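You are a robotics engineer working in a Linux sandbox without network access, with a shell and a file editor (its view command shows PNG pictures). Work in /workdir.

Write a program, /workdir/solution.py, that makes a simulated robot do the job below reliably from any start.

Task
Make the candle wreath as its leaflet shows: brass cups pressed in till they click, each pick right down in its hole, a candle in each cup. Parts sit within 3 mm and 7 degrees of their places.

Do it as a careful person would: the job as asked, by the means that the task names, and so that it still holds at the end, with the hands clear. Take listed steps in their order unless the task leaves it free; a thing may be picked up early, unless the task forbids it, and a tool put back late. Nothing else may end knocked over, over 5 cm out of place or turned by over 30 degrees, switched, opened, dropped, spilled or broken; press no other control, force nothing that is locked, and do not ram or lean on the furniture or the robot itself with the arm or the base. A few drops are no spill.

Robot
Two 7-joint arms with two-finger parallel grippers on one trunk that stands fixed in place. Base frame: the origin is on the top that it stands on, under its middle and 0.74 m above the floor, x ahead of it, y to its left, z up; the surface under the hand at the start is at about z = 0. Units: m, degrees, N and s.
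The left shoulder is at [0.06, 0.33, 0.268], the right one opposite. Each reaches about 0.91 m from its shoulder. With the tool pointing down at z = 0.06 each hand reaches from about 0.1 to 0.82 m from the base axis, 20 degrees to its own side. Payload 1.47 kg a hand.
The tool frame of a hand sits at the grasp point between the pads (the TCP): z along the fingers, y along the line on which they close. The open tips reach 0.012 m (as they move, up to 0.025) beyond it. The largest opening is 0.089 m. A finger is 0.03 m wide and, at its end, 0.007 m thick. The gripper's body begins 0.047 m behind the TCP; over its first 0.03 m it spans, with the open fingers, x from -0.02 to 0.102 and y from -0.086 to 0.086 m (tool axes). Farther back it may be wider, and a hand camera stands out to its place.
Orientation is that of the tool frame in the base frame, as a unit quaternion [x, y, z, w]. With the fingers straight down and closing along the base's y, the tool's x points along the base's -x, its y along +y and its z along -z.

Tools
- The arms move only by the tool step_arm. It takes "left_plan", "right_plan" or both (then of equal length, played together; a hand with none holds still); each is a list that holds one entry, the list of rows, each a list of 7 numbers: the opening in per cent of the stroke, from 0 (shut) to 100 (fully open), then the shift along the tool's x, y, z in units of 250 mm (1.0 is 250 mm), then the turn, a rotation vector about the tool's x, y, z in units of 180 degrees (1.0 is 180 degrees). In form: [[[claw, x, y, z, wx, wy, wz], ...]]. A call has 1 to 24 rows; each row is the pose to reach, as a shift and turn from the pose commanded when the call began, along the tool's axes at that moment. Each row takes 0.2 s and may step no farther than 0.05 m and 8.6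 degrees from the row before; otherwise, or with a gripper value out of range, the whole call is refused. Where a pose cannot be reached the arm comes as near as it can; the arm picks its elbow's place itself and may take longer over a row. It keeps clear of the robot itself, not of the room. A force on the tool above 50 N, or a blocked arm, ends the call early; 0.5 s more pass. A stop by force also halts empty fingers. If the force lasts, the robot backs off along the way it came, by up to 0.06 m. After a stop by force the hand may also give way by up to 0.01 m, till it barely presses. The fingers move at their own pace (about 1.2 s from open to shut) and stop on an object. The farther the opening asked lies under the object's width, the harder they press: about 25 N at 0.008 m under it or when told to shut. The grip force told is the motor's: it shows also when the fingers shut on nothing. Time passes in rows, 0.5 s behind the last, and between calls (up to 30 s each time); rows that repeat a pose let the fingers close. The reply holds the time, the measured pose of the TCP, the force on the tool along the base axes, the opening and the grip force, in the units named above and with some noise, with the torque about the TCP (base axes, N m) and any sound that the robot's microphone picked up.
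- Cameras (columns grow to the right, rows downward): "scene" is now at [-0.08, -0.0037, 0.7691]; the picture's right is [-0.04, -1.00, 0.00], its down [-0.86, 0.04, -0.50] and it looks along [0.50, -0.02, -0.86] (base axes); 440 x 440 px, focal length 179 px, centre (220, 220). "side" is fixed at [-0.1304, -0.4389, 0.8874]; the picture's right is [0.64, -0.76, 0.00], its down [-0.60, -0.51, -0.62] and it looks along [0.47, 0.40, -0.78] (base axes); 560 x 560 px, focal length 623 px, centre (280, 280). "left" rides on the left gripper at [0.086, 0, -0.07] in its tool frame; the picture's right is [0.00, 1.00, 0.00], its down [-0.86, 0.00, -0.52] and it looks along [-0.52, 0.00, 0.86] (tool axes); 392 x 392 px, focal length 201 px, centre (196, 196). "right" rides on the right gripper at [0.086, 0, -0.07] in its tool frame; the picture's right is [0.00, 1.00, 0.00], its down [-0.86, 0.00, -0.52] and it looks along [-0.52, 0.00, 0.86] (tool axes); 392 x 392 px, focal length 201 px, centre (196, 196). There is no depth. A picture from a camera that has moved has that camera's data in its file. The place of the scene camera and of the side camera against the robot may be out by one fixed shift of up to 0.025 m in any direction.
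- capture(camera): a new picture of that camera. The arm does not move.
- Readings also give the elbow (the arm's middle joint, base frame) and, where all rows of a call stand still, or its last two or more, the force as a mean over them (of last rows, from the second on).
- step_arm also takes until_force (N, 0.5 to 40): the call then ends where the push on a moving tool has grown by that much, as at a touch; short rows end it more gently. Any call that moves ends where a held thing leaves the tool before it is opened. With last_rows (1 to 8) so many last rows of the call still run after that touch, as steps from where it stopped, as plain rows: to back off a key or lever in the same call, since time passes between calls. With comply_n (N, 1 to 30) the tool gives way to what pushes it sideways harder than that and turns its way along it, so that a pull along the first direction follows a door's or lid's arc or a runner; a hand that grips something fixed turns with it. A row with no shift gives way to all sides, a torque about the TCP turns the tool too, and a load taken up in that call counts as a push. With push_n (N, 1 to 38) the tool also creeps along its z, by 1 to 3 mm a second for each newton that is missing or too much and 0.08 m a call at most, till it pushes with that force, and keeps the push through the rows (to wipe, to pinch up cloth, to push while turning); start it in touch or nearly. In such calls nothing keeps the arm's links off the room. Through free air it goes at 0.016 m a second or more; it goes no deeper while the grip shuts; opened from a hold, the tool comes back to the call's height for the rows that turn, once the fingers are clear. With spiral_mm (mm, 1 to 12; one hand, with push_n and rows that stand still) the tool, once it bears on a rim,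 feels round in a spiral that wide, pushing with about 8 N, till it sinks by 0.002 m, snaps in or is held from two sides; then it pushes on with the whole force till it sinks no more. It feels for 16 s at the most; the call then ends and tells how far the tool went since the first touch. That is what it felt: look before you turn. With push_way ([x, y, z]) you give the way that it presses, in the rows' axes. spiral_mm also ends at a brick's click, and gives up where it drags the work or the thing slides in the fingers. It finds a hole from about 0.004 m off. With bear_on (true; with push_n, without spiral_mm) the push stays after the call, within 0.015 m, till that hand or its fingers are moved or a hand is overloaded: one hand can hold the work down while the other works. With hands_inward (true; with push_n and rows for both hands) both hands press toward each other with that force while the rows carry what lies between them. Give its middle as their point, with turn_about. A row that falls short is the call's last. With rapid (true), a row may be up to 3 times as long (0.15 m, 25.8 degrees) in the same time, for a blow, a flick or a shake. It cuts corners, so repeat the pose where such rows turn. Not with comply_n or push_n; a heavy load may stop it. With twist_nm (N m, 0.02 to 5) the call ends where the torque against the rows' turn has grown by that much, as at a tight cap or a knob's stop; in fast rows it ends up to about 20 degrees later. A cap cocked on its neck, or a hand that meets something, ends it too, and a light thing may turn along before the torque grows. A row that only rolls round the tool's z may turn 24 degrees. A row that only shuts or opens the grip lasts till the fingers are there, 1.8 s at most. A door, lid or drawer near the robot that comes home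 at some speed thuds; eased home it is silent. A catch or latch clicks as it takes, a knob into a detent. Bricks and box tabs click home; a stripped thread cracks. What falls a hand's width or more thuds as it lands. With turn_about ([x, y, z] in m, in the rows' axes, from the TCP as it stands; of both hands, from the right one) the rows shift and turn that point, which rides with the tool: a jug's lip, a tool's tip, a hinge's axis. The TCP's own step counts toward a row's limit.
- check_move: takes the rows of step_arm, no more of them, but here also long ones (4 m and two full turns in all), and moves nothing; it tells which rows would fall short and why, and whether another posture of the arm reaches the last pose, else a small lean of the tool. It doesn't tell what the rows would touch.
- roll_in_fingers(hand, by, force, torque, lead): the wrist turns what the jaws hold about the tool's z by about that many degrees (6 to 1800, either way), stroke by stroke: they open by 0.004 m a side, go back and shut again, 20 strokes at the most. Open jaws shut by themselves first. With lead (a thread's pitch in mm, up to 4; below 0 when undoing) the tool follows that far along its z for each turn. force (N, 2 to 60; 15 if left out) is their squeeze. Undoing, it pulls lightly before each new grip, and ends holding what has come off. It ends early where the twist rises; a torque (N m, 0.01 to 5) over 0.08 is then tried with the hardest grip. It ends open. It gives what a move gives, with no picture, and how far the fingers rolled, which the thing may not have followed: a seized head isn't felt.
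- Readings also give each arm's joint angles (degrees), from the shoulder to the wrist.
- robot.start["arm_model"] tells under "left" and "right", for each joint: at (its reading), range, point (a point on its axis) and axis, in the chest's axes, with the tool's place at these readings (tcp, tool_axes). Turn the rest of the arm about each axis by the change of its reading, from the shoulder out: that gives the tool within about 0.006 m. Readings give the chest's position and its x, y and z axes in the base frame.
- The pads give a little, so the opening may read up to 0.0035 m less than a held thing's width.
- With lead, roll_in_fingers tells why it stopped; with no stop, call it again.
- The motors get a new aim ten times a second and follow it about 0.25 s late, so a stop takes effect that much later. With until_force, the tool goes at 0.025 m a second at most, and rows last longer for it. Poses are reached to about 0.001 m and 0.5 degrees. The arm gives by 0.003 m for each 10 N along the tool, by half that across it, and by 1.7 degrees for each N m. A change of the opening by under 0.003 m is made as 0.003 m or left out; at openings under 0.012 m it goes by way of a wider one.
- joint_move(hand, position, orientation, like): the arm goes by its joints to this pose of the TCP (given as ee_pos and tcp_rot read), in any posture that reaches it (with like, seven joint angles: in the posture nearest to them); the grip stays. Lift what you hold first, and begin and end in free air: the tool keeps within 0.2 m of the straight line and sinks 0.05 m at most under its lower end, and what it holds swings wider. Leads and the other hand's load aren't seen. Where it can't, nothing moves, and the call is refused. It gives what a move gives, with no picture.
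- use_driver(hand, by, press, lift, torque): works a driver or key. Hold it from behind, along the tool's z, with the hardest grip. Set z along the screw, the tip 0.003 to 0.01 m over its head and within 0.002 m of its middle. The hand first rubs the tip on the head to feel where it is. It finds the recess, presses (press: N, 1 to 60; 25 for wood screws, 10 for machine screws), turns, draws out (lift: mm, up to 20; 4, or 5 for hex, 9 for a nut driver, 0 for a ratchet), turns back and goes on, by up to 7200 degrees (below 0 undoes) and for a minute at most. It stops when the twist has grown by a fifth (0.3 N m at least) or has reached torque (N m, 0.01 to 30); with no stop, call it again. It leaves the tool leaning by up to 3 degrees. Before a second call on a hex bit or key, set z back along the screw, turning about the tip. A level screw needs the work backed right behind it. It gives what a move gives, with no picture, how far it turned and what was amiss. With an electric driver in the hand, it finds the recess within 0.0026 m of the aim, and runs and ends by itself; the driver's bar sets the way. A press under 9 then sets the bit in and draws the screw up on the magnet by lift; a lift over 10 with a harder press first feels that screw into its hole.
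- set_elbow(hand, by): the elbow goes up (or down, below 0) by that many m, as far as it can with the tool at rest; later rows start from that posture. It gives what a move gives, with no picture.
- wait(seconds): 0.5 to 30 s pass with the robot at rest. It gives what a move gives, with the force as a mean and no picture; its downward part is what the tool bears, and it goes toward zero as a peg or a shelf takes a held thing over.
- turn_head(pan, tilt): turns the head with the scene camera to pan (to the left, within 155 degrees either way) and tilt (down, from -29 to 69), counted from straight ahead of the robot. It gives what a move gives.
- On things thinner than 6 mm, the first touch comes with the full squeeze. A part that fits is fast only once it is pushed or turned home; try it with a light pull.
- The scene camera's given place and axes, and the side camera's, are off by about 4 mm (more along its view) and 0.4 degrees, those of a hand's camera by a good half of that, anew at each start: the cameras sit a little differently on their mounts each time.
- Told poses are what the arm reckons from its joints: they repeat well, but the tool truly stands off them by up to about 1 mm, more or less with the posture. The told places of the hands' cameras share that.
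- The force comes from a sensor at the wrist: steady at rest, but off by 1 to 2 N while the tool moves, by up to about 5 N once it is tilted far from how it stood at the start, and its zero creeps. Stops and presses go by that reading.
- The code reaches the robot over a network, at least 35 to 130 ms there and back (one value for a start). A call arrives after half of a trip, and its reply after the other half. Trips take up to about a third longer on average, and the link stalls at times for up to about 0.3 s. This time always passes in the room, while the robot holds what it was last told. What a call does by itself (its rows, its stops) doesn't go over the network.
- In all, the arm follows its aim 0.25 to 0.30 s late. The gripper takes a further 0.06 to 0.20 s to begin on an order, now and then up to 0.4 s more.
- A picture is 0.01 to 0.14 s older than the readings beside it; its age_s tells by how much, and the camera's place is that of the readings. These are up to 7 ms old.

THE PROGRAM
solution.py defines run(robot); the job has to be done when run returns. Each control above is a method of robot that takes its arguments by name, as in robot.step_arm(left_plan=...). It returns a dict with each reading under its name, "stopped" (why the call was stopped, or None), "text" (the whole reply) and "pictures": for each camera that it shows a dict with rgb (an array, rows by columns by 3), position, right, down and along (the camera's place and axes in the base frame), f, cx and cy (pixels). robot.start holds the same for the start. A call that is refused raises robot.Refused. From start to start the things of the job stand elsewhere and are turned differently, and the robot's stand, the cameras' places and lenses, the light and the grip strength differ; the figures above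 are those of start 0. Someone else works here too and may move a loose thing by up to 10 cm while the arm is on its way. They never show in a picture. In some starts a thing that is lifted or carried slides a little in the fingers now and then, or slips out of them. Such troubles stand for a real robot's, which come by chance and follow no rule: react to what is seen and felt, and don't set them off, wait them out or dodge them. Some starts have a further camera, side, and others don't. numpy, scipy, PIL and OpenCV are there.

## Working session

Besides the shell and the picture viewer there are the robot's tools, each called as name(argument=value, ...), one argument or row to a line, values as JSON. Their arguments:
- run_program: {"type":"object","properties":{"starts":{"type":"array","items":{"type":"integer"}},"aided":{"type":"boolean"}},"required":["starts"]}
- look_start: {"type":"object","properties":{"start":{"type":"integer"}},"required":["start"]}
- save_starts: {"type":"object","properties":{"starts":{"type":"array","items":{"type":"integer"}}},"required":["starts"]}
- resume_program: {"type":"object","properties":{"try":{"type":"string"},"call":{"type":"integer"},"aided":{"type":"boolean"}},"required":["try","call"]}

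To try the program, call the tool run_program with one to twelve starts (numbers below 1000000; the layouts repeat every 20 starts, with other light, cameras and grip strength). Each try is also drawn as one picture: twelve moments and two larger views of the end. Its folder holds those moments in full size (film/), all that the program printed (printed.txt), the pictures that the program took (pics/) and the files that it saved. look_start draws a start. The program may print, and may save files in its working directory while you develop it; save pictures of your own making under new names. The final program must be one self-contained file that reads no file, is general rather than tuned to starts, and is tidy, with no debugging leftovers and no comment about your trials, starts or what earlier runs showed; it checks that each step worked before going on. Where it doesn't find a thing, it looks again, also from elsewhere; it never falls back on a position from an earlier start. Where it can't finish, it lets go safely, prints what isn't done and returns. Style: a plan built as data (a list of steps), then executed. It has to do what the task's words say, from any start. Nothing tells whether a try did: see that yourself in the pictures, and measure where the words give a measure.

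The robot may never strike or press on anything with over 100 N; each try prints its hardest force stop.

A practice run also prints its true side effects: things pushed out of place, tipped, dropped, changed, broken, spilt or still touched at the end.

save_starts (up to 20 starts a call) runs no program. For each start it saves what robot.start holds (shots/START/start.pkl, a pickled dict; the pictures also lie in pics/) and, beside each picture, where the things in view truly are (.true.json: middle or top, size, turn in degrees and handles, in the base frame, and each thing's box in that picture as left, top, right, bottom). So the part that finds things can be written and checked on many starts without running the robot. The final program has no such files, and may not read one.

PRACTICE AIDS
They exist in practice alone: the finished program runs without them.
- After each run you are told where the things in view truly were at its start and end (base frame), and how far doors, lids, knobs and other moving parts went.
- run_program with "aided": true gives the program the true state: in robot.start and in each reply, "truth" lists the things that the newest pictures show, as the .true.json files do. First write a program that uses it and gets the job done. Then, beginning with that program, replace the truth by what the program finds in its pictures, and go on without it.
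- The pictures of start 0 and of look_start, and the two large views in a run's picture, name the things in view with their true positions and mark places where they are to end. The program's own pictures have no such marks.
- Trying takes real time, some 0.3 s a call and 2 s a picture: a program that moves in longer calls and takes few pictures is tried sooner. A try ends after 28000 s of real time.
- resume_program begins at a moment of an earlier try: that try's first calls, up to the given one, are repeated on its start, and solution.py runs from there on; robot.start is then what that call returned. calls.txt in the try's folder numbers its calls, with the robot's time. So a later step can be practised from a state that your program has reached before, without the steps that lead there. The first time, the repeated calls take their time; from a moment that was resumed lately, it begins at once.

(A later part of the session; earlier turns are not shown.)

```bash
cd /workdir; cat src/d_vis.py
```

```text
# ---------------------------------------------------------------------------------- seeing

# Shades of each colour, with the ring's top as white: the mean and the spread of
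# (log red/green, log blue/green, log green).
SHADES = {
    "table": [((-0.14, 0.17, -0.35), (0.035, 0.05, 0.35))],
    "wood": [((0.12, -0.21, -0.25), (0.035, 0.06, 0.25)), ((0.16, -0.27, -0.8), (0.045, 0.08, 0.3))],
    "white": [((0.0, 0.0, 0.0), (0.03, 0.04, 0.25))],
    "shade": [((0.08, -0.1, -0.75), (0.035, 0.05, 0.3))],
    "dark": [((0.15, -0.24, -1.7), (0.08, 0.13, 0.35))],
    "gold": [((0.41, -0.9, -0.35), (0.07, 0.2, 0.2)), ((0.3, -1.15, -0.7), (0.09, 0.25, 0.4)),
             ((0.45, -1.7, -1.3), (0.12, 0.35, 0.45)), ((0.55, -1.0, -2.1), (0.15, 0.3, 0.4)),
             ((0.15, -0.75, -0.1), (0.08, 0.15, 0.25)), ((0.02, -0.4, 0.25), (0.04, 0.15, 0.15))],
    "green": [((-0.52, -0.72, -0.45), (0.12, 0.16, 0.25)), ((-0.42, -0.8, -1.1), (0.17, 0.22, 0.5))],
    "teal": [((-0.3, 0.04, -0.12), (0.05, 0.04, 0.2)), ((-0.31, 0.0, -0.7), (0.06, 0.05, 0.35)),
             ((-0.25, -0.04, -1.4), (0.08, 0.07, 0.35))],
    "grey": [((-0.01, 0.07, -0.9), (0.035, 0.045, 0.4)), ((0.02, 0.04, -1.6), (0.05, 0.06, 0.45))],
    "red": [((0.93, -0.13, -1.4), (0.15, 0.13, 0.4)), ((0.55, -0.05, -0.9), (0.13, 0.1, 0.3))]}
COLOURS = list(SHADES)

Match = namedtuple("Match", "score seen")


class View:
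    """A picture and its camera. `error` corrects the told camera pose; `hand` hides some of it."""

    def __init__(self, picture, error=np.zeros(6), white=200.0, hand=()):
        axes = np.stack([picture[name] for name in ("right", "down", "along")], 1)
        self.told = Pose(picture["position"], Rotation.from_matrix(axes).as_matrix())
        self.focal, self.middle = picture["f"], np.array([picture["cx"], picture["cy"]]) - 0.5
        self.rgb = cv2.GaussianBlur(picture["rgb"].astype(np.float32), (0, 0), 0.6)
        self.size = np.array(self.rgb.shape[1::-1])
        self.white, self.hand = white, hand
        self.correct(error)

    def correct(self, error):
        self.camera = self.told @ Pose(error[:3], twist(error[3:]))

    def project(self, points):
        local = self.camera.into(points)
        return local[..., :2] / np.maximum(local[..., 2:], 0.01) * self.focal + self.middle

    def rays(self, pixels):
        flat = (pixels - self.middle) / self.focal
        local = np.concatenate([flat, np.ones_like(flat[..., :1])], -1)
        return local / norm(local)[..., None] @ self.camera.R.T

    def sample(self, points):
        """The colours at a grid of points."""
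        return cv2.remap(self.rgb, self.project(points).astype(np.float32), None, cv2.INTER_LINEAR,
                         borderMode=cv2.BORDER_REPLICATE)

    def misfit(self, pixels):
        """For each colour, how badly these pixels fit it."""
        level = np.log(self.rgb[pixels[..., 1], pixels[..., 0]] / self.white + 0.03)
        red, green, blue = np.moveaxis(level, -1, 0)
        tone = np.stack([red - green, blue - green, green], -1)
        gaps = [np.min([norm((tone - mean) / spread) for mean, spread in shades], 0)
                for shades in SHADES.values()]
        return np.minimum(3 * np.log1p(np.square(gaps) / 4), 8)


class Patch:
    """A window of a view that tells, pixel by pixel, what speaks for a colour (up to 1) or against
    it (down to -1), beyond what the scene already explains. It surrounds a part, if one is given."""

    def __init__(self, view, scene, part=None, without=(), margin=0.008):
        self.view, low, high, self.stride = view, np.zeros(2), view.size, 2
        if part:
            outline = view.project(part.points)
            border = margin * view.focal / norm(part.centre - view.camera.p) + 4
            low = np.clip(outline.min(0) - border, 0, view.size - 2)
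            high = np.clip(outline.max(0) + border, low + 2, view.size)
            self.stride = 1 + int(np.sqrt(np.prod(high - low)) / 110)
        spans = [np.arange(int(a), int(b), self.stride) for a, b in zip(low, high)]
        self.pixels = np.stack(np.meshgrid(*spans), -1)
        eye, rays = view.camera.p, view.rays(self.pixels)
        colour, depth = scene.cast(eye, rays, [part, *without], not part or part.kind.name != "mark")
        for box in view.hand:
            colour[np.isfinite(box.entry(eye, rays))] = -1
        if part:
            front = part.entry(eye, rays, 0.003)
            colour[np.isfinite(front) & (front > depth + 0.002)] = -1
        self.known, self.misfit = colour >= 0, view.misfit(self.pixels)
        self.expected = np.array([cv2.dilate(np.uint8(colour == n), np.ones((3, 3))) > 0
                                  for n in range(len(COLOURS))])
        self.cache = {}

    def odds(self, colour):
        if colour not in self.cache:
            n = COLOURS.index(colour)
            others = self.misfit + np.where(self.expected, 0, 2.5)
            others[n][~self.expected[n]] = np.inf
            self.cache[colour] = np.clip((others.min(0) - self.misfit[n]) / 2.5, -1, 1) * self.known
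        return self.cache[colour]

    def cover(self, kind, pose, blur=1.5, grow=0.0):
        """For each of the kind's colours, how far it covers each pixel in this pose."""
        free, result = 1.0, {}
        toward = pose.z @ (self.view.camera.p - pose.p)
        for piece in sorted(kind.pieces, key=lambda piece: -piece.height * toward):
            points = self.view.project(pose.out(piece.points))
            hull = points[cv2.convexHull(points.astype(np.float32), returnPoints=False)[:, 0]]
            sides = np.roll(hull, -1, 0) - hull
            normals = sides[:, ::-1] * (1, -1) / (norm(sides)[:, None] + 1e-9)
            across = normals[:, :1] * self.pixels[0, :, 0] - (normals * hull).sum(1)[:, None]
            outside = (across[:, None] + (normals[:, 1:] * self.pixels[:, 0, 1])[..., None]).max(0)
            share = np.clip(0.5 - (outside - grow) / (blur * self.stride), 0, 1)
            result[piece.colour] = result.get(piece.colour, 0) + free * share
            free = free * (1 - share)
        return result

    def gain(self, kind, pose):
        """How much of the window the part would explain in this pose."""
        return sum((share * self.odds(colour)).sum() for colour, share in self.cover(kind, pose).items())


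def match(kind, pose, patches, colour=None):
    """How well the part's (main) colour fills its outline and no more, and how much of it shows."""
    colour, hit, wrong, seen = colour or kind.colour, 0.0, 1e-9, 0.0
    for patch in patches:
        odds, cover = patch.odds(colour), patch.cover(kind, pose)
        rim = sum(patch.cover(kind, pose, grow=5).values()) - sum(cover.values())
        weight = 1 / max(cover[colour].sum(), 100)
        hit += weight * (cover[colour] * np.maximum(odds, 0)).sum()
        wrong += weight * (cover[colour] * np.maximum(-odds, 0) + rim * np.maximum(odds, 0)).sum()
        seen = max(seen, weight * (cover[colour] * np.abs(odds)).sum())
    return Match(hit / (hit + wrong), seen)


def fit(kind, pose, patches, shifts, tilts=(0, 0, 0), axes=np.eye(3), blurs=(4, 1.5)):
    """The pose that suits the patches best, within these spreads (m, degrees) along the axes."""
    spread = np.concatenate([shifts, np.radians(tilts), [0.5]])
    free, pivot = spread > 0, pose.out(UP * kind.pieces[0].height)

    def posed(x):
        change = np.zeros(7)
        change[free] = x * spread[free]
        rotation = twist(axes @ change[3:6])
        return Pose(pivot + axes @ change[:3] + rotation @ (pose.p - pivot), rotation @ pose.R), change[6]

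    def residuals(x, blur):
        trial, grow = posed(x)
        return np.concatenate([x] + [
            (0.4 * patch.stride * np.sqrt(np.abs(odds)) * (share - (odds > 0))).ravel()
            for patch in patches for colour, share in patch.cover(kind, trial, blur, grow).items()
            for odds in [patch.odds(colour)]])

    x = np.zeros(free.sum())
    for blur in blurs:
        for _ in range(12):
            now = residuals(x, blur)
            slopes = np.array([(residuals(x + 1e-3 * way, blur) - now) / 1e-3 for way in np.eye(len(x))])
            step = -np.linalg.solve(slopes @ slopes.T, slopes @ now)
            best = min((1, 2.5), key=lambda gain: np.sum(residuals(x + gain * step, blur) ** 2))
            x = x + best * step
            if np.sum((step @ slopes) ** 2) < 0.05 * blur:
                break
    return posed(x)[0]


def fit_loose(kind, centre, views, scene, without=()):
    """The pose of a part that lies near this point in any way, its match and how much it explains."""
    height = kind.pieces[0].height
    blob = Kind("blob", [Piece(kind.colour, np.array(BALL) - (0.031, 0))])
    reach = 0.045 if kind is CANDLE else 0.025
    patches = [Patch(view, scene, Part(blob, Pose(centre)), without, reach) for view in views]
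    centre = fit(blob, Pose(centre), patches, (0.02, 0.02, 0.02), blurs=(5,)).p
    ways = [aimed(azimuth, elevation) for elevation in kind.rests for azimuth in range(0, 360, 20)]
    poses = [Pose(centre - height * R[:, 2], R) for R in [*ways, aimed(0, 90), aimed(0, -90)]]
    poses.sort(key=lambda pose: -sum(patch.gain(kind, pose) for patch in patches))
    distinct = []
    for pose in poses:
        if len(distinct) < 4 and all(angle_between(pose.z, other.z) > 50 for other in distinct):
            distinct.append(pose)
    poses = [fit(kind, pose, patches, (0.01,) * 3, (25,) * 3, blurs=(3,)) for pose in distinct]
    gains = [sum(patch.gain(kind, pose) * patch.stride ** 2 for patch in patches) for pose in poses]
    pose = poses[np.argmax(gains)]
    patches = [Patch(view, scene, Part(kind, pose), without) for view in views]
    pose = fit(kind, pose, patches, (0.005,) * 3, (15,) * 3, blurs=(1.5,))
    return pose, match(kind, pose, patches), max(gains)


def blobs(patch, colour, scene):
    """Where patches of this colour lie that the scene doesn't explain, the largest first."""
    mask = cv2.morphologyEx(np.uint8(patch.odds(colour) > 0.4), cv2.MORPH_OPEN, np.ones((2, 2)))
    mask = cv2.morphologyEx(mask, cv2.MORPH_CLOSE, np.ones((3, 3)))
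    count, labels = cv2.connectedComponents(mask)
    eye, found = patch.view.camera.p, []
    for n in range(1, count):
        ray = patch.view.rays(patch.pixels[labels == n].mean(0))
        depth = scene.cast(eye, ray[None], scene.parts)[1][0] + 0.016 / min(ray[2], -0.1)
        area = (labels == n).sum() * (patch.stride * depth / patch.view.focal) ** 2
        if 0.00025 < area < 0.008 and depth < 0.55:
            found.append((area, eye + ray * depth))
    return [point for _, point in sorted(found, key=lambda blob: -blob[0])]


def ring_template(yaw, pitch):
    """The ring as seen from above, in log colours."""
    span = np.arange(-0.15, 0.15 + pitch / 2, pitch)
    grid = np.stack(np.broadcast_arrays(span[:, None], span, RING_TOP), -1) @ turn("z", yaw)
    radius = norm(grid[..., :2])
    names = np.where((radius > RING_INNER) & (radius < RING_OUTER), "white", "wood")
    for centre, mark in zip(HOLES, MARKS):
        for disc in mark.pieces:
            names[norm(grid - centre) < disc.profile[0, 1]] = disc.colour
    image = np.zeros(grid.shape, np.float32)
    for name, (((red, blue, green), _), *_) in SHADES.items():
        image[names == name] = (green + red, green, green + blue)
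    return cv2.GaussianBlur(image, (0, 0), 0.8)


def find_ring(view, near, reach, yaws, pitch=0.003):
    """How well the ring matches in the view at best, and its pose there."""
    span = np.arange(-reach - 0.15, reach + 0.15, pitch)
    grid = np.stack(np.broadcast_arrays(near[0] + span[:, None], near[1] + span, RING_TOP), -1)
    image, best = np.log(view.sample(grid) + 10), (-1, None)
    for yaw in yaws:
        template = ring_template(yaw, pitch)
        scores = cv2.matchTemplate(image, template, cv2.TM_CCOEFF_NORMED)
        row, column = np.array(np.unravel_index(scores.argmax(), scores.shape)) + len(template) // 2
        if scores.max() > best[0]:
            best = scores.max(), Pose(grid[row, column] * (1, 1, 0), turn("z", yaw))
    return best


def find_mark(view, scene, hole, spread=0.003):
    """Where the hole's middle is, or None if too little of its mark shows."""
    mark = Part(MARKS[hole], Pose(scene.ring.out(HOLES[hole])))
    patches = [Patch(view, scene, mark, margin=spread)]
    pose = fit(mark.kind, mark.pose, patches, (spread, spread, 0), blurs=(2.5, 1.2))
    quality = match(mark.kind, pose, patches)
    return pose.p if quality.score > 0.6 and quality.seen > 0.4 else None


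def calibrate(views, ring):
    """From views of the ring: the camera's mounting error, its white, and the ring's pose."""
    yaw = np.degrees(np.arctan2(ring.R[1, 0], ring.R[0, 0]))
    rings = [find_ring(view, ring.p, 0.045, yaw + np.arange(-4, 5, 2), 0.0015)[1] for view in views]
    blank = HOLES[:, None] * np.array([(1.17, 1.17, 1), (0.83, 0.83, 1)])
    white = np.median([view.sample(pose.out(blank)) for view, pose in zip(views, rings)], (0, 1, 2))
    sightings = []
    for view, pose in zip(views, rings):
        view.white, scene = white, Scene(pose)
        found = {hole: find_mark(view, scene, hole, 0.005) for hole in range(16)}
        holes = [hole for hole, point in found.items() if point is not None]
        sightings.append((HOLES[holes], view.project(np.reshape([found[hole] for hole in holes], (-1, 3)))))

    def residuals(x):
        pose, errors = Pose((x[0], x[1], 0), twist(UP * x[2])), [x[3:6] / 0.005, x[6:] / 0.008]
        for view, (holes, pixels) in zip(views, sightings):
            view.correct(x[3:])
            errors.append((view.project(pose.out(holes)) - pixels).ravel())
        return np.concatenate(errors)

    start = [*rings[0].p[:2], np.radians(yaw), 0, 0, 0, 0, 0, 0]
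    x = least_squares(residuals, start, loss="soft_l1", f_scale=0.3, x_scale=0.01).x
    errors = np.abs(residuals(x)[6:])
    if len(errors) < 40 or np.median(errors) > 0.5:
        return None
    return x[3:], white, Pose((x[0], x[1], 0), twist(UP * x[2]))
```

```bash
cd /workdir; cat src/e_hand.py src/f_plan.py
```

```text
# ---------------------------------------------------------------------------------- the arms

STROKE = 0.0888
CAMERA, SIGHT = np.array([0.086, 0, -0.07]), np.array([-0.518, 0, 0.855])  # in the tool's frame
# A finger from its tip back: (how far back the section ends, its thickness).
FINGER = [(0.019, 0.007), (0.036, 0.013), (0.05, 0.025), (0.075, 0.05)]


def fingertip(opening):
    """How far the fingertips reach past the TCP; they swing on an arc."""
    return np.sqrt(0.055 ** 2 - (opening / 2 - 0.0089) ** 2) - 0.03


def finger_corners(opening, margin=0.0):
    """Two corners of each box that the fingers are made of, in the tool's frame."""
    tip, starts = fingertip(opening), [0] + [end for end, _ in FINGER]
    return [((-0.015 - margin, side * (opening / 2 - margin / 2), tip - end),
             (0.015 + margin, side * (opening / 2 + thickness + margin), tip - start + margin))
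            for side in (1, -1) for start, (end, thickness) in zip(starts, FINGER)]


def hand_boxes(tool, opening):
    """What the hand hides from its own camera."""
    corners = finger_corners(opening, 0.001) + [((-0.03, -0.1, -0.08), (0.024, 0.1, -0.042))]
    return [Box(tool, low, high) for low, high in corners]


def finger_balls(opening):
    """Points on the fingers, as balls (x, y, z, radius) in the tool's frame."""
    backs = [(0, 0), (0, 0.007), (0.009, 0), (0.009, 0.007), (0.019, 0), (0.019, 0.013),
             (0.028, 0.013), (0.036, 0), (0.036, 0.022), (0.048, 0.03)]
    return np.array([(x, side * (opening / 2 + out), fingertip(opening) - back, 0)
                     for side in (1, -1) for back, out in backs for x in (-0.015, -0.005, 0.005, 0.015)])


# The gripper's body, its camera and the wrist, each with a few millimetres to spare.
HAND_BALLS = np.array(
    [(0, y, -0.066, 0.027) for y in (-0.062, -0.031, 0, 0.031, 0.062)]
    + [(0.088, 0, -0.078, 0.036), (0.062, 0, -0.115, 0.032), (-0.048, 0, -0.125, 0.04),
       (0, 0.025, -0.105, 0.045), (0, -0.025, -0.105, 0.045)]
    + [(0, 0, z, 0.056) for z in (-0.15, -0.19, -0.23, -0.27)])


def placed(balls, pose):
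    return np.column_stack([pose.out(balls[:, :3]), balls[:, 3]])


class Setback(Exception):
    """Something didn't go as planned; the step is tried anew."""


class Arm:
    """One arm: its kinematics, its moves and its camera."""

    def __init__(self, robot, name):
        self.robot, self.name, self.side = robot, name, 1 if name == "left" else -1
        model, chest = robot.start["arm_model"][name], np.array(robot.start["chest position"])
        self.zero, self.limits = np.radians(model["at"]), np.radians(model["range"])
        self.points, self.axes = chest + model["point"], np.array(model["axis"])
        self.axes /= norm(self.axes)[:, None]
        self.end = Pose(chest + model["tcp"], Rotation.from_matrix(np.transpose(model["tool_axes"])).as_matrix())
        self.camera_error, self.white = np.zeros(6), 200.0
        self.part = self.hold = None  # the held part, and its pose in the tool's frame
        self.heard = ""  # the last sound
        self.read(robot.start)
        self.aim, self.jaws = self.tool, STROKE

    def chain(self, joints):
        """The tool's pose at these joint angles, and each joint's place and axis."""
        link, points, axes = Pose((0, 0, 0)), [], []
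        for point, axis, angle in zip(self.points, self.axes, joints - self.zero):
            points.append(link.out(point))
            axes.append(link.R @ axis)
            rotation = twist(axis * angle)
            link = link @ Pose(point - rotation @ point, rotation)
        return link @ self.end, np.array(points), np.array(axes)

    def solve(self, pose):
        """Joint angles with the elbow up that reach the pose well within all limits, or None."""
        wrist = pose.out((0, 0, -0.27)) - self.points[0]
        bearing, yaw = np.arctan2(wrist[1], wrist[0]), np.arctan2(-pose.R[0, 1], pose.R[1, 1])
        roll = self.side * (yaw - bearing) % (2 * np.pi) - np.pi
        joints = np.array([-self.side * bearing, 0, 0, 2.1, 0, 1.1, roll])
        for _ in range(40):
            tool, points, axes = self.chain(joints)
            error = np.concatenate([pose.p - tool.p, cv2.Rodrigues(pose.R @ tool.R.T)[0][:, 0]])
            if norm(error) < 3e-4:
                inside = np.all((joints > self.limits[:, 0] + 0.12) & (joints < self.limits[:, 1] - 0.12))
                return joints if inside and joints[5] > 0.4 and joints[3] > 0.5 else None
            slopes = np.vstack([np.cross(axes, tool.p - points).T, axes.T])
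            slopes[:, 2] = 0
            change = slopes.T @ np.linalg.solve(slopes @ slopes.T + 1e-5 * np.eye(6), error)
            joints = joints + change * min(1, 0.4 / np.abs(change).max())
        return None

    def balls(self, joints):
        """The tool's pose at these joint angles, and balls that enclose the arm's links."""
        tool, points, axes = self.chain(joints)
        back = axes[4] * np.sign(axes[4] @ (points[3] - points[4]))
        links = [(*points[2], 0.08), (*points[3], 0.12), (*points[4], 0.085)]
        links += [(*(points[4] + back * length), 0.07) for length in (0.08, 0.16, 0.24, 0.32)]
        return tool, np.array(links)

    def read(self, reply):
        def reading(key):
            return reply[f"{self.name}_{key}"]

        self.tool = Pose(reading("ee_pos"), Rotation.from_quat(reading("tcp_rot")).as_matrix())
        self.joints, self.opening = np.radians(reading("joint angles")), reading("opening")
        self.heard = str(reply.get("heard") or self.heard)
        if self.part:
            self.part.pose = self.tool @ self.hold
            if self.opening < self.width - 0.006:
                raise Setback(f"the {self.part.kind.name} left the fingers")
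        return reply["stopped"] if "stopped" in reply else None

    def take(self, part):
        self.part, self.hold, self.width = part, self.tool.inverse() @ part.pose, self.opening
        part.state = "held"

    def jump(self, pose, joints):
        """Go to the pose by the joints, in hops that are short enough to be taken directly."""
        hops = np.linspace(self.joints, joints, 2 + int(np.abs(joints - self.joints).max() / 2.1))
        for stop, like in [*((self.chain(hop)[0], hop) for hop in hops[1:-1]), (pose, joints)]:
            reply = self.robot.joint_move(
                hand=self.name, position=stop.p.tolist(), like=np.degrees(like).tolist(),
                orientation=Rotation.from_matrix(stop.R).as_quat().tolist())
            self.aim = stop
            if self.finish(reply) or norm(self.tool.p - stop.p) > 0.005:
                raise Setback(f"the {self.name} arm was stopped on its way")

    def line(self, pose, step=0.012, force=None):
        """Go straight to the pose, or till the push has grown by the force. True if it stopped."""
        shift = self.aim.into(pose.p)
        rotation = Rotation.from_matrix(self.aim.R.T @ pose.R).as_rotvec()
        count = int(np.clip(np.ceil(max(norm(shift) / step, norm(rotation) / 0.08)), 1, 24))
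        options = {"until_force": force} if force else {}
        reply = self.play([(shift * n / count, rotation * n / count) for n in range(1, count + 1)], **options)
        self.aim = pose
        return self.finish(reply)

    def bear_down(self, wiggle=0.0, **options):
        """Push straight down lightly, while the tool goes twice round a level circle of this radius."""
        angles = np.linspace(0, 4 * np.pi, 15 if wiggle else 1)
        circle = [wiggle * np.array([np.cos(angle), np.sin(angle), 0]) for angle in angles]
        moves = [(shift @ self.aim.R, np.zeros(3)) for shift in [*circle, 0 * UP, 0 * UP]]
        reply = self.play(moves, push_n=7, push_way=(-UP @ self.aim.R).tolist(), **options)
        try:
            self.read(reply)
        finally:
            self.aim = self.tool

    def play(self, moves, **options):
        rows = [[100 * self.jaws / STROKE, *(shift / 0.25), *(rotation / np.pi)] for shift, rotation in moves]
        return self.robot.step_arm(**{f"{self.name}_plan": [np.array(rows).tolist()]}, **options)

    def finish(self, reply):
        try:
            return bool(self.read(reply))
        finally:
            if reply["stopped"]:
                self.aim = self.tool

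    def set_jaws(self, opening):
        if abs(opening - self.jaws) > 0.001:
            self.jaws = opening
            self.line(self.aim)

    def let_go(self, opening):
        self.part.state, self.part = "loose", None
        self.set_jaws(opening)

    def look(self):
        picture = self.robot.capture(camera=self.name)["pictures"][self.name]
        return View(picture, self.camera_error, self.white, hand_boxes(self.tool, self.opening))


# ---------------------------------------------------------------------------------- planning

Grasp = namedtuple("Grasp", "tool width opening cost")
HOVER = 0.075  # how far the hand stands back before it takes or seats a part
MAX_LEAN, MAX_SKEW = 58, 42  # of the tool from plumb, and from the axis of a part to be seated
# Free places on the table, on the ring's left, where a part can be laid to be taken anew.
SPOTS = [(0.0, 0.49), (0.08, 0.49), (-0.08, 0.49), (0.24, 0.38), (0.2, 0.47), (-0.22, 0.14)]


class Planner:
    """Finds poses and ways that keep an arm clear of the scene and of the other arm."""

    def __init__(self, scene, arms):
        self.scene, self.arms = scene, arms
        self.failed = []  # tool poses in which a grasp went wrong

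    def room(self, arm, balls, without=()):
        """The least clearance of the balls, over their last but one axis."""
        other = self.arms[1 - self.arms.index(arm)]
        tool, links = other.balls(other.joints)
        theirs = np.vstack([links, placed(np.vstack([HAND_BALLS, (0, 0, -0.02, 0.07)]), tool)])
        gaps = self.scene.clearance(balls, without)
        large = balls[..., 3] > 0
        apart = norm(balls[large][:, None, :3] - theirs[:, :3]) - theirs[:, 3] - balls[large][:, 3:]
        gaps[large] = np.minimum(gaps[large], apart.min(-1))
        return gaps.min(-1)

    def posture_room(self, arm, joints, opening, without=(), load=None):
        """The clearance of the whole arm, with the points of its load, in each of these postures."""
        hand = np.vstack([HAND_BALLS, finger_balls(opening)])
        if load is not None:
            hand = np.vstack([hand, np.column_stack([load, np.zeros(len(load))])])
        balls = [np.vstack([links, placed(hand, tool)]) for tool, links in map(arm.balls, joints)]
        return self.room(arm, np.array(balls), without)

    def reaches(self, arm, poses, opening, margin, without=()):
        joints = []
        for pose in poses:
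            joints.append(arm.solve(pose))
            if joints[-1] is None or np.abs(joints[-1] - joints[0]).max() > 1:
                return False
        return self.posture_room(arm, joints, opening, without).min() > margin

    def route(self, arm, goal):
        """The lowest clear way to the goal, as (pose, joints) pairs."""
        load = arm.tool.into(arm.part.points[::3]) if arm.part else None
        top, ways = max(arm.tool.p[2], goal.p[2]), [[]]
        for height in (top, top + 0.03, top + 0.07, top + 0.14):
            over = [pose.shifted(UP * (height - pose.p[2])) for pose in (arm.tool, goal)]
            ways += [over[:1], over[1:], over]
        ways += [[*over[:1], self.home(arm)], [self.home(arm)], [over[0], self.home(arm), over[1]]]
        for way in ways:
            way = [pose for pose in way if min(norm(pose.p - arm.tool.p), norm(pose.p - goal.p)) > 0.004]
            joints = [arm.joints] + [arm.solve(pose) for pose in [*way, goal]]
            if any(angles is None for angles in joints):
                continue
            legs = [np.linspace(a, b, 3 + int(np.abs(b - a).max() / 0.05)) for a, b in zip(joints, joints[1:])]
            rooms = [self.posture_room(arm, leg, arm.opening, load=load) for leg in legs]
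            if all(room.min() > min(0.015, room[0] - 0.002, room[-1] - 0.002) for room in rooms) \
                    and all(room[-1] > 0.01 for room in rooms[:-1]):
                return list(zip([*way, goal], joints[1:]))
        raise Setback(f"no clear way for the {arm.name} arm")

    def home(self, arm):
        bench = self.scene.bench
        return bench @ Pose((0, arm.side * 0.38, 0.27), turn("z", arm.side * 180) @ DOWN)

    def viewpoint(self, arm, target, distance, yaw):
        """A pose, no nearer than the distance, in which the camera is aimed at the target."""
        axes = turn("z", yaw) @ DOWN
        for extra in (0, 0.03, 0.07, 0.12):
            pose = Pose(target - axes @ (CAMERA + SIGHT * (distance + extra)), axes)
            if self.reaches(arm, [pose], STROKE, 0.02):
                return pose
        return None

    def viewpoints(self, arm, target, without=(), count=3):
        """Poses that show the target from well separated sides, in the order the wrist passes them."""
        options = []
        for yaw in range(0, 360, 24):
            pose = self.viewpoint(arm, target, 0.175, yaw)
            if pose:
                eye = pose.out(CAMERA)
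                way = (target - eye) / norm(target - eye)
                hidden = self.scene.cast(eye, way[None], without)[1][0] < norm(target - eye) - 0.01
                options.append((pose, way, hidden + 4 * norm(target - eye)))
        if len(options) < count:
            raise Setback("no room to look at a part")
        best = max(itertools.combinations(options, count), key=lambda group: min(
            norm(a[1] - b[1]) for a, b in itertools.combinations(group, 2)) - sum(o[2] for o in group) / 3)
        poses = sorted((option[0] for option in best), key=lambda pose: arm.solve(pose)[6])
        return poses[::-1] if arm.joints[6] > 0 else poses

    def grasps(self, arm, part, to_seat, without=()):
        """Clear grasps of the part, best first; to seat it, the tool lies near its axis."""
        axis = part.pose.z
        frame = aimed(np.degrees(np.arctan2(axis[1], axis[0])), 90 - angle_between(axis, UP))
        options, without = [], [part, *without]
        skews = range(-MAX_SKEW, MAX_SKEW + 1, 6) if to_seat else range(-174, 181, 6)
        for skew, roll in itertools.product(skews, range(0, 360, 12)):
            axes = frame @ twist(UP * np.radians(roll)) @ twist((0, np.radians(skew), 0)) @ DOWN
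            lean = angle_between(-axes[:, 2], UP)
            if lean > MAX_LEAN + 0.5 or part.state == "racked" and abs(skew) > 18:
                continue
            swing = np.abs(axes[:, 0] - arm.tool.R[:, 0]).sum()
            cost = abs(skew) / (15 if to_seat else 60) + (lean / 40) ** 2 + 3 * abs(axes[2, 1]) + 0.05 * swing
            cost += 3 * sum(norm(pose.p - part.centre) < 0.03 and abs(pose.R[:, 1] @ axes[:, 1]) > 0.93
                            and pose.z @ axes[:, 2] > 0.97 for pose in self.failed)
            for n, grip in enumerate(part.kind.grips[:1] if to_seat else part.kind.grips):
                options += [(cost + 4 * n + m / 2 + abs(slide) / 0.008 + tight, axes, grip, depth, slide, tight)
                            for m, depth in enumerate(grip.depths) for tight in (0, 1.5)
                            for slide in (0, -0.005, 0.005, -0.009, 0.009)]
        options.sort(key=lambda option: option[0])
        refused = set()
        for start in range(0, len(options), 200):
            batch = [self.grasp_from(part, *option[:5], 0.004 if option[5] else 0.008)
                     for option in options[start:start + 200] if id(option[1]) not in refused]
            for grasp in self.clear_grasps(arm, part, batch, without):
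                if id(grasp.tool.R) not in refused:
                    refused.add(id(grasp.tool.R))
                    way = [grasp.tool.shifted(-grasp.tool.z * back) for back in (0, HOVER / 2, HOVER)]
                    if self.reaches(arm, [*way, grasp.tool.shifted(UP * HOVER)], grasp.opening, 0.001, without):
                        yield grasp

    @staticmethod
    def grasp_from(part, cost, axes, grip, depth, slide, play):
        centre = part.pose.out(UP * grip.height) + axes @ (slide, 0, depth - fingertip(grip.width))
        return Grasp(Pose(centre, axes), grip.width, grip.width + 2 * play, cost)

    def clear_grasps(self, arm, part, grasps, without):
        """Those of the grasps in which the hand touches nothing but the place it means to hold."""
        points, fingers = part.points, {}
        for size in {grasp[1:3] for grasp in grasps}:
            fingers[size] = np.vstack([finger_balls(opening) for opening in size])

        def pinches(grasp):
            x, y, z = grasp.tool.into(points).T
            return np.any((abs(x) < 0.0175) & (abs(y) > grasp.width / 2 + 0.0005) & (z < fingertip(grasp.width) + 0.002))

        grasps = [grasp for grasp in grasps if not pinches(grasp)]
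        if not grasps:
            return []
        gaps = self.scene.clearance(np.array([placed(fingers[g[1:3]], g.tool) for g in grasps]), without).min(-1)
        grasps = [grasp for grasp, gap in zip(grasps, gaps) if gap > (grasp.opening - grasp.width) / 4 - 0.0005]
        if not grasps:
            return []
        body = np.array([placed(HAND_BALLS, grasp.tool) for grasp in grasps])
        gaps = np.minimum(self.room(arm, body, without), (part.distance(body[..., :3]) - body[..., 3]).min(-1))
        return itertools.compress(grasps, gaps > 0.002)

    def putting(self, arm, part, hold, target, width):
        """The tool's pose that puts the part, held like this, in the target pose, or None."""
        poses = [target @ Pose((0, 0, 0), turn("z", roll)) @ hold.inverse() for roll in np.arange(0, 360, 7.5)]
        poses = [pose for pose in poses if angle_between(-pose.z, UP) < MAX_LEAN + 0.5]
        if not poses:
            return None
        hand = np.vstack([HAND_BALLS, finger_balls(width), finger_balls(width + 0.009)])
        rooms = self.room(arm, np.array([placed(hand, pose) for pose in poses]), [part])
        costs = [-min(room, 0.008) / 0.002 + 3 * abs(pose.R[2, 1]) + 0.1 * norm(pose.R[:, 0] - arm.tool.R[:, 0])
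                 for pose, room in zip(poses, rooms)]
        for n in np.argsort(costs):
            way = [poses[n].shifted(way * HOVER) for way in (0 * UP, UP, -poses[n].z)]
            if rooms[n] > 0.001 and self.reaches(arm, way, width + 0.009, 0.001, [part]):
                return poses[n]
        return None

    def laying(self, arm, part, hold, width, elevations):
        """The tool's pose that lays the part on the free table, well placed to be taken anew, or None."""
        others = [other.centre for other in self.scene.parts if other is not part]
        for elevation, (x, y) in itertools.product(elevations, SPOTS):
            spot, options = self.scene.bench.out((x, arm.side * y, 0)), []
            if any(norm((centre - spot)[:2]) < 0.062 for centre in others):
                continue
            for azimuth in range(0, 360, 30):
                lying = Part(part.kind, Pose(spot, aimed(azimuth, elevation)))
                lying.pose.p += (spot - lying.centre) * (1, 1, 0) - UP * lying.points[:, 2].min()
                tool = self.putting(arm, part, hold, lying.pose, width)
                again = tool and next(self.grasps(arm, lying, elevation >= 0, [part]), None)
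                if again:
                    options.append((again.cost + (angle_between(-tool.z, UP) / 50) ** 2, tool))
            if options:
                return min(options, key=lambda option: option[0])[1]
        return None

    def grasp_to_seat(self, arm, part, seat):
        for grasp in itertools.islice(self.grasps(arm, part, True), 12):
            if self.putting(arm, part, grasp.tool.inverse() @ part.pose, seat, grasp.width):
                return grasp
        return None

    def grasp_to_lay(self, arm, part):
        grasps = list(itertools.islice(self.grasps(arm, part, False), 6))
        for elevation, grasp in itertools.product(part.kind.rests, grasps):
            if self.laying(arm, part, grasp.tool.inverse() @ part.pose, grasp.width, [elevation]):
                return grasp
        return None
```

```bash
cd /workdir; cat src/g_job.py
```

```text
# ---------------------------------------------------------------------------------- the job

# Where the camera on the ring's left is aimed to see the ring, as (x, y, distance, yaw) ...
RING_VIEWS = [(0, 0.03, 0.23, 270), (0.02, 0, 0.23, 180), (0, -0.04, 0.29, 100), (-0.02, 0, 0.23, 35)]
# ... and to see the rest of that half of the table.
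LOOKOUTS = [(0, 0.27, 0.3, 90), (0, 0.36, 0.3, 270), (0, 0.05, 0.3, 180), (-0.16, 0.12, 0.32, 150),
            (0.12, 0.42, 0.32, 30), (-0.12, 0.5, 0.32, 180), (0, 0.1, 0.27, 270), (0.02, 0.1, 0.27, 40),
            (0, 0.25, 0.27, 180), (-0.25, 0.2, 0.36, 180), (0.2, 0.3, 0.34, 60)]
TRIES = 10  # for each step


class Job:
    def __init__(self, robot):
        self.robot, self.arms = robot, [Arm(robot, "left"), Arm(robot, "right")]
        self.scene = self.planner = None
        self.done = {}  # the part of each finished step
        self.in_work = None  # the part that is being dealt with, till that has gone well
        self.stuck = []  # where parts lie that can't be taken

    # Moving

    def travel(self, arm, goal):
        for pose, joints in self.planner.route(arm, goal):
            arm.jump(pose, joints)

    def park(self, arm):
        home = self.planner.home(arm)
        if norm(arm.tool.p - home.p) > 0.01:
            self.travel(arm, home)

    def arm_for(self, point):
        """The arm on this point's side, with the other one out of its way."""
        arm, other = self.arms if self.scene.bench.into(point)[1] > 0 else self.arms[::-1]
        self.park(other)
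        return arm

    def look_at(self, arm, x, y, distance, yaw):
        target = self.scene.bench.out((x, arm.side * y, 0.03))
        for change in (0, 20, -20, 45, -45):
            pose = self.planner.viewpoint(arm, target, distance, arm.side * (yaw + change))
            if pose:
                self.travel(arm, pose)
                return arm.look()
        return None

    # Finding the ring and the parts

    def pictures_of_table(self):
        """The first pictures, and then new ones with the hands and the head turned about."""
        yield self.robot.start["pictures"].values()
        for angle in (35, -70):
            for arm in self.arms:
                arm.line(Pose(arm.aim.p + UP * 0.03, turn("z", arm.side * angle) @ arm.aim.R), force=10)
            if "head pan, tilt" in self.robot.start:
                self.robot.turn_head(pan=np.sign(angle) * 20.0, tilt=60.0)
            yield [self.robot.capture(camera=name)["pictures"][name] for name in self.robot.start["pictures"]]

    def find_bench(self):
        for pictures in self.pictures_of_table():
            found = [find_ring(View(picture), (0.4, 0), 0.35, range(-45, 46, 5)) for picture in pictures]
            score, bench = max(found, key=lambda sighting: sighting[0])
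            if score > 0.4:
                return bench
        raise Setback("the ring isn't to be seen")

    def survey(self):
        self.scene = Scene(self.find_bench())
        self.planner = Planner(self.scene, self.arms)
        self.scene.parts = self.racked_parts()  # to keep clear of, till the racks have been seen
        for arm in self.arms:
            self.park(arm)
        rings = []
        for arm in self.arms:
            views, result = [], None
            for extra in (0, 0.04):
                if not result:
                    views += [self.look_at(arm, x, y, distance + extra, yaw) for x, y, distance, yaw in RING_VIEWS]
                    result = calibrate([view for view in views if view], self.scene.ring)
            if not result:
                raise Setback(f"the {arm.name} camera can't make out the ring's marks")
            arm.camera_error, arm.white, ring = result
            rings.append(ring)
            self.park(arm)
        yaw = np.mean([np.degrees(np.arctan2(ring.R[1, 0], ring.R[0, 0])) for ring in rings])
        self.scene = self.planner.scene = Scene(Pose(np.mean([ring.p for ring in rings], 0), turn("z", yaw)))
        self.scene.parts = self.racked_parts()
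        views = {}
        for arm in self.arms:
            views[arm] = [view for lookout in LOOKOUTS[:2] if (view := self.look_at(arm, *lookout))]
            self.park(arm)
        self.scene.parts = [part for part in self.scene.parts if self.shows(part, sum(views.values(), []))]
        for arm in self.arms[::-1]:
            self.take_stock(views[arm], [])
        self.search(self.scene.bench.p)

    def racked_parts(self):
        return [Part(kind, Pose(self.scene.bench.out((x, side * y, z))), "racked")
                for side in (1, -1) for kind, (x, y, z) in RACK]

    def shows(self, part, views):
        """Whether the part stands in its pose in the near views that have a say."""
        near = [view for view in views if norm(view.camera.p - part.centre) < 0.45]
        matches = [match(part.kind, part.pose, [Patch(view, self.scene, part)]) for view in near]
        scores = [quality.score for quality in matches if quality.seen > 0.4]
        return bool(scores) and np.mean(scores) > 0.55

    def missing(self):
        return [kind for kind in KINDS if sum(part.kind is kind for part in self.scene.parts)
                < sum(step.kind is kind for step in PLAN)]

    def search(self, near):
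        """Look over the table, the nearest places first, till no part is missing."""
        lookouts = sorted(itertools.product(self.arms, LOOKOUTS), key=lambda pair: norm(
            self.scene.bench.out((pair[1][0], pair[0].side * pair[1][1], 0)) - near))
        examined = []
        for arm, lookout in lookouts:
            if self.missing():
                self.park(self.arms[1 - self.arms.index(arm)])
                arm.set_jaws(STROKE)
                view = self.look_at(arm, *lookout)
                self.take_stock([view] if view else [], examined)

    def take_stock(self, views, examined):
        """Look closely at whatever in these views has the colour of a missing part."""
        for view in views:
            patch = Patch(view, self.scene) if self.missing() else None
            for colour in {kind.colour for kind in self.missing()}:
                for point in blobs(patch, colour, self.scene):
                    kinds = [kind for kind in self.missing() if kind.colour == colour]
                    known = [part.centre for part in self.scene.parts if part.kind.colour == colour]
                    if kinds and all(norm((point - other)[:2]) > 0.025 for other in examined + known):
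                        examined.append(point)
                        self.examine(point, kinds)

    def examine(self, point, kinds):
        """Look at a point from three sides, and add the part of these kinds that lies there, if any."""
        arm = self.arm_for(point)
        arm.set_jaws(STROKE)
        views = []
        for pose in self.planner.viewpoints(arm, point):
            self.travel(arm, pose)
            views.append(arm.look())
        fits = [(kind, *fit_loose(kind, point, views, self.scene)) for kind in kinds]
        kind, pose, quality, _ = max(fits, key=lambda result: result[3])
        NOTE("examine", kind, pose, quality, views, point)
        if quality.score < 0.6 or quality.seen < 0.5:
            return None
        part = Part(kind, pose)
        sockets = [other.pose for other in self.racked_parts()] + [self.scene.seat(step) for step in PLAN]
        upright = Pose(part.centre - UP * kind.pieces[0].height)
        if any(norm(socket.p - upright.p) < 0.006 for socket in sockets) \
                and (kind in BALL_PICKS or angle_between(pose.z, UP) < 15):
            part.state, part.pose = "racked", upright
        elif kind in BALL_PICKS:
            stem = match(kind, pose, [Patch(view, self.scene, part) for view in views], "wood")
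            NOTE("stem", stem)
            part.state = "loose" if stem.score > 0.6 and stem.seen > 0.4 else "unsure"
        self.scene.parts.append(part)
        return part

    # Handling a part

    def pick_up(self, arm, part, grasp):
        """Look at the part once more from just before the grasp, take it and lift it."""
        hold = grasp.tool.inverse() @ part.pose
        self.travel(arm, grasp.tool.shifted(-grasp.tool.z * HOVER))
        arm.set_jaws(grasp.opening)
        patches = [Patch(arm.look(), self.scene, part)]
        spreads = ((0.0015, 0.0015, 0), (0, 0, 0)) if part.state == "racked" else ((0.001, 0.001, 0.0004), (1, 1, 1))
        pose = fit(part.kind, part.pose, patches, *spreads)
        quality = match(part.kind, pose, patches)
        NOTE("pick", part, pose, quality, patches[0].view)
        self.planner.failed.append(grasp.tool)
        if quality.score < 0.6 or norm(pose.p - part.pose.p) > 0.004:
            raise Setback(f"the {part.kind.name} isn't where it was")
        part.pose = pose
        tool = Pose(pose.p - grasp.tool.R @ hold.p, grasp.tool.R)
        arm.line(tool.shifted(-tool.z * 0.045))
        if arm.line(tool, 0.004, force=5):
            raise Setback(f"the fingers met something on their way to the {part.kind.name}")
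        arm.set_jaws(0)
        NOTE("grip", arm, part)
        if not -0.005 < arm.opening - grasp.width < 0.003:
            raise Setback(f"the fingers didn't close on the {part.kind.name}")
        self.planner.failed.pop()
        lift = 0.085 if part.state == "racked" else 0.06
        arm.take(part)
        arm.hold.p[1] -= (arm.hold.out(UP * part.kind.pieces[0].height))[1] * 0.8  # the jaws centre it
        arm.line(arm.aim.shifted(UP * lift), 0.008)

    def look_in_hand(self, arm, view):
        """Bring the held part's pose in the hand up to date."""
        part, across = arm.part, arm.tool.R[:, 1]
        axes = np.column_stack([np.cross(across, UP), across, UP])
        patches = [Patch(view, self.scene, part)]
        pose = fit(part.kind, part.pose, patches, (0.0005, 0.0004, 0.004), (1, 2, 0), axes)
        quality = match(part.kind, pose, patches)
        NOTE("hand", arm, part, pose, quality, view)
        if quality.score > 0.5 and quality.seen > 0.2:
            part.pose, arm.hold = pose, arm.tool.inverse() @ pose

    def lay_down(self, arm):
        """Lay the held part on the free table, and see how it came to lie."""
        part = arm.part
        tool = self.planner.laying(arm, part, arm.hold, arm.width, [*part.kind.rests, 40, 65])
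        if not tool:
            raise Setback(f"there is no place to lay the {part.kind.name}")
        self.travel(arm, tool.shifted(UP * 0.05))
        if not arm.line(tool.shifted(UP * 0.012), 0.004, force=4):
            arm.line(tool.shifted(UP * -0.008), 0.001, force=2.5)
        NOTE("lay", arm, part, tool)
        arm.let_go(arm.width + 0.012)
        arm.line(arm.aim.shifted(-tool.z * HOVER), 0.008)
        self.scene.parts.remove(part)
        return self.examine(part.centre, [part.kind])

    def find_seat(self, view, step):
        """Where the step's part is to seat, as this view shows it; the ring may have shifted."""
        seat = self.scene.seat(step)
        if step.kind is CANDLE:
            cup = self.done[Step(CUP, step.hole)]
            patches = [Patch(view, self.scene, cup)]
            pose = fit(CUP, cup.pose, patches, (0.003, 0.003, 0))
            point = pose.p if match(CUP, pose, patches).score > 0.6 else None
        else:
            point = find_mark(view, self.scene, step.hole)
        NOTE("seat", step, seat, point, view)
        if point is not None and norm((point - seat.p)[:2]) < 0.008:
            self.scene.ring = self.scene.ring.shifted((point - seat.p) * (1, 1, 0))
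            for other, part in self.done.items():
                part.pose = self.scene.seat(other)
        return self.scene.seat(step)

    def line_up(self, arm, step):
        """Bring the held part over its hole, and see how both stand. Gives the tool's pose that seats it."""
        tool = self.planner.putting(arm, arm.part, arm.hold, self.scene.seat(step), arm.width)
        if not tool:
            raise Setback(f"there is no room to seat the {step.kind.name}")
        self.travel(arm, tool.shifted(UP * (HOVER + 0.01)))
        view = arm.look()
        self.look_in_hand(arm, view)
        seat = self.find_seat(view, step)
        upright = Rotation.align_vectors([UP], [arm.part.pose.z])[0].as_matrix() @ arm.tool.R
        return Pose(seat.p - upright @ arm.hold.p, upright)

    def feel_in(self, arm, tool):
        """Lower the held part; while it stands on the rim, feel round for the hole. True if it is in."""
        sink = arm.part.kind.sink
        if not arm.line(tool.shifted(UP * (sink + 0.006)), force=6):
            arm.line(tool.shifted(UP * -0.008), 0.0013, force=5)
        NOTE("touch", arm, tool)
        for height, search in [(0.3 * sink, {"wiggle": 0.0013}), (0.6 * sink, {"spiral_mm": 5})]:
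            if height < (arm.tool.p - tool.p)[2] < sink + 0.012:
                arm.bear_down(**search)
                NOTE(*search, arm, tool)
        return (arm.tool.p - tool.p)[2] < 0.6 * sink

    def insert(self, arm, step):
        """Put the held part in its hole, press a cup till it clicks, and let go."""
        part, arm.heard = arm.part, ""
        for _ in range(3):
            tool = self.line_up(arm, step)
            if self.feel_in(arm, tool):
                break
            arm.line(arm.aim.shifted(UP * 0.06), 0.008)
        else:
            raise Setback(f"the {part.kind.name} didn't find its hole")
        for force in (18, 30):
            if "pop" in arm.heard or step.kind is CUP and "snap" not in arm.heard:
                arm.line(arm.aim.shifted(UP * -0.016), 0.001, force=force)
                NOTE("press", arm, tool)
        arm.let_go(arm.width + 0.009)
        part.pose = self.scene.seat(step)
        arm.line(arm.aim.shifted(-tool.z * HOVER), 0.008)

    def is_seated(self, arm, part):
        if part.kind is CUP and "snap" in arm.heard:
            return True
        patches = [Patch(arm.look(), self.scene, part)]
        pose = fit(part.kind, part.pose, patches, (0.0005, 0.0005, 0.005))
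        quality = match(part.kind, pose, patches)
        NOTE("check", part, pose, quality, patches[0].view)
        return quality.score > 0.6 and abs(pose.p[2] - part.pose.p[2]) < 0.005

    def lay_aside(self, part):
        """Lay the part on the free table; where it is hemmed in, lay a neighbour there instead."""
        movable = [other for other in self.scene.parts if other.kind is not CUP or other.state != "placed"]
        gaps = {other: other.distance(part.centre) for other in movable if other is not part}
        for other in [part, *sorted((other for other in gaps if gaps[other] < 0.06), key=gaps.get)]:
            arm = self.arm_for(other.centre)
            grasp = self.planner.grasp_to_lay(arm, other)
            if grasp:
                self.done = {step: seated for step, seated in self.done.items() if seated is not other}
                self.in_work = other
                self.pick_up(arm, other, grasp)
                laid = self.lay_down(arm)
                self.in_work = other if not laid else None if other is part else part
                return
        self.stuck.append(part.centre)
        raise Setback(f"there is no way to take the {part.kind.name}")

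    # Carrying out the plan

    def clear_hands(self):
        """After a setback: draw the hands back, and lay down what they still hold."""
        for arm in self.arms:
            if arm.part and arm.opening < arm.width - 0.006:
                arm.part.state, arm.part = "fallen", None
            if not arm.part and arm.jaws == 0:
                arm.set_jaws(arm.opening + 0.009)
            if arm.tool.p[2] < 0.13:
                arm.line(arm.aim.shifted((UP if arm.part else -arm.tool.z) * 0.06), 0.008, force=10)
            if arm.part:
                self.lay_down(arm)

    def recover(self):
        """Free the hands, and find the part again that was last dealt with."""
        self.clear_hands()
        part = self.in_work
        if part in self.scene.parts:
            self.scene.parts.remove(part)
            if part.state != "fallen":
                self.examine(part.centre, [part.kind])
        self.search(part.centre)
        self.in_work = None

    def next_part(self, step):
        """Any part that has strayed onto the board, and else the nearest one for this step."""
        def is_stuck(part):
            return any(norm(part.centre - point) < 0.01 for point in self.stuck)

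        for part in self.scene.parts:
            on_board = np.all(np.abs(self.scene.bench.into(part.centre)[:2]) < (0.165, 0.39))
            if on_board and part.state in ("loose", "unsure") and not is_stuck(part):
                return part
        free = [part for part in self.scene.parts if part.kind is step.kind and part.state != "placed"]
        return min(free, key=lambda part: is_stuck(part) + norm(part.centre - self.scene.seat(step).p), default=None)

    def attempt(self, step):
        """Bring a part home, or else into a pose from which that can be done."""
        if self.in_work:
            self.recover()
        if not self.next_part(step):
            self.search(self.scene.bench.p)
        NOTE("attempt")
        self.in_work = part = self.next_part(step)
        if not part:
            raise Setback(f"no {step.kind.name} is in sight")
        arm = self.arm_for(part.centre)
        ready = part.kind is step.kind and part.state != "unsure"
        grasp = ready and self.planner.grasp_to_seat(arm, part, self.scene.seat(step))
        if not grasp:
            return self.lay_aside(part)
        self.pick_up(arm, part, grasp)
        self.insert(arm, step)
        if not self.is_seated(arm, part):
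            raise Setback(f"the {part.kind.name} doesn't sit right")
        part.state, self.done[step], self.in_work = "placed", part, None

    def execute(self, plan):
        """Work at the first open step of the plan, till none is left that can be done."""
        tries = Counter()
        while steps := [step for step in plan if step not in self.done and tries[step] < TRIES
                        and (step.kind is not CANDLE or Step(CUP, step.hole) in self.done)]:
            tries[steps[0]] += 1
            NOTE("step", steps[0])
            try:
                self.attempt(steps[0])
            except (Setback, self.robot.Refused) as trouble:
                print(f"Hole {steps[0].hole}: {trouble}.")

    def stand_clear(self):
        """Leave both hands empty and out of the way, as far as that can be done."""
        for action in [self.clear_hands] * 2 + [lambda arm=arm: self.park(arm) for arm in self.arms]:
            try:
                action()
            except (Setback, self.robot.Refused) as trouble:
                print(f"While standing clear: {trouble}.")


def run(robot):
    job = Job(robot)
    NOTE("start", job)
    try:
        job.survey()
    except (Setback, robot.Refused) as trouble:
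        print(f"Nothing is done: {trouble}.")
        return
    job.execute(PLAN)
    job.stand_clear()
    for step in PLAN:
        if step not in job.done:
            print(f"Not done: the {step.kind.name} at hole {step.hole}.")
    NOTE("end")
```

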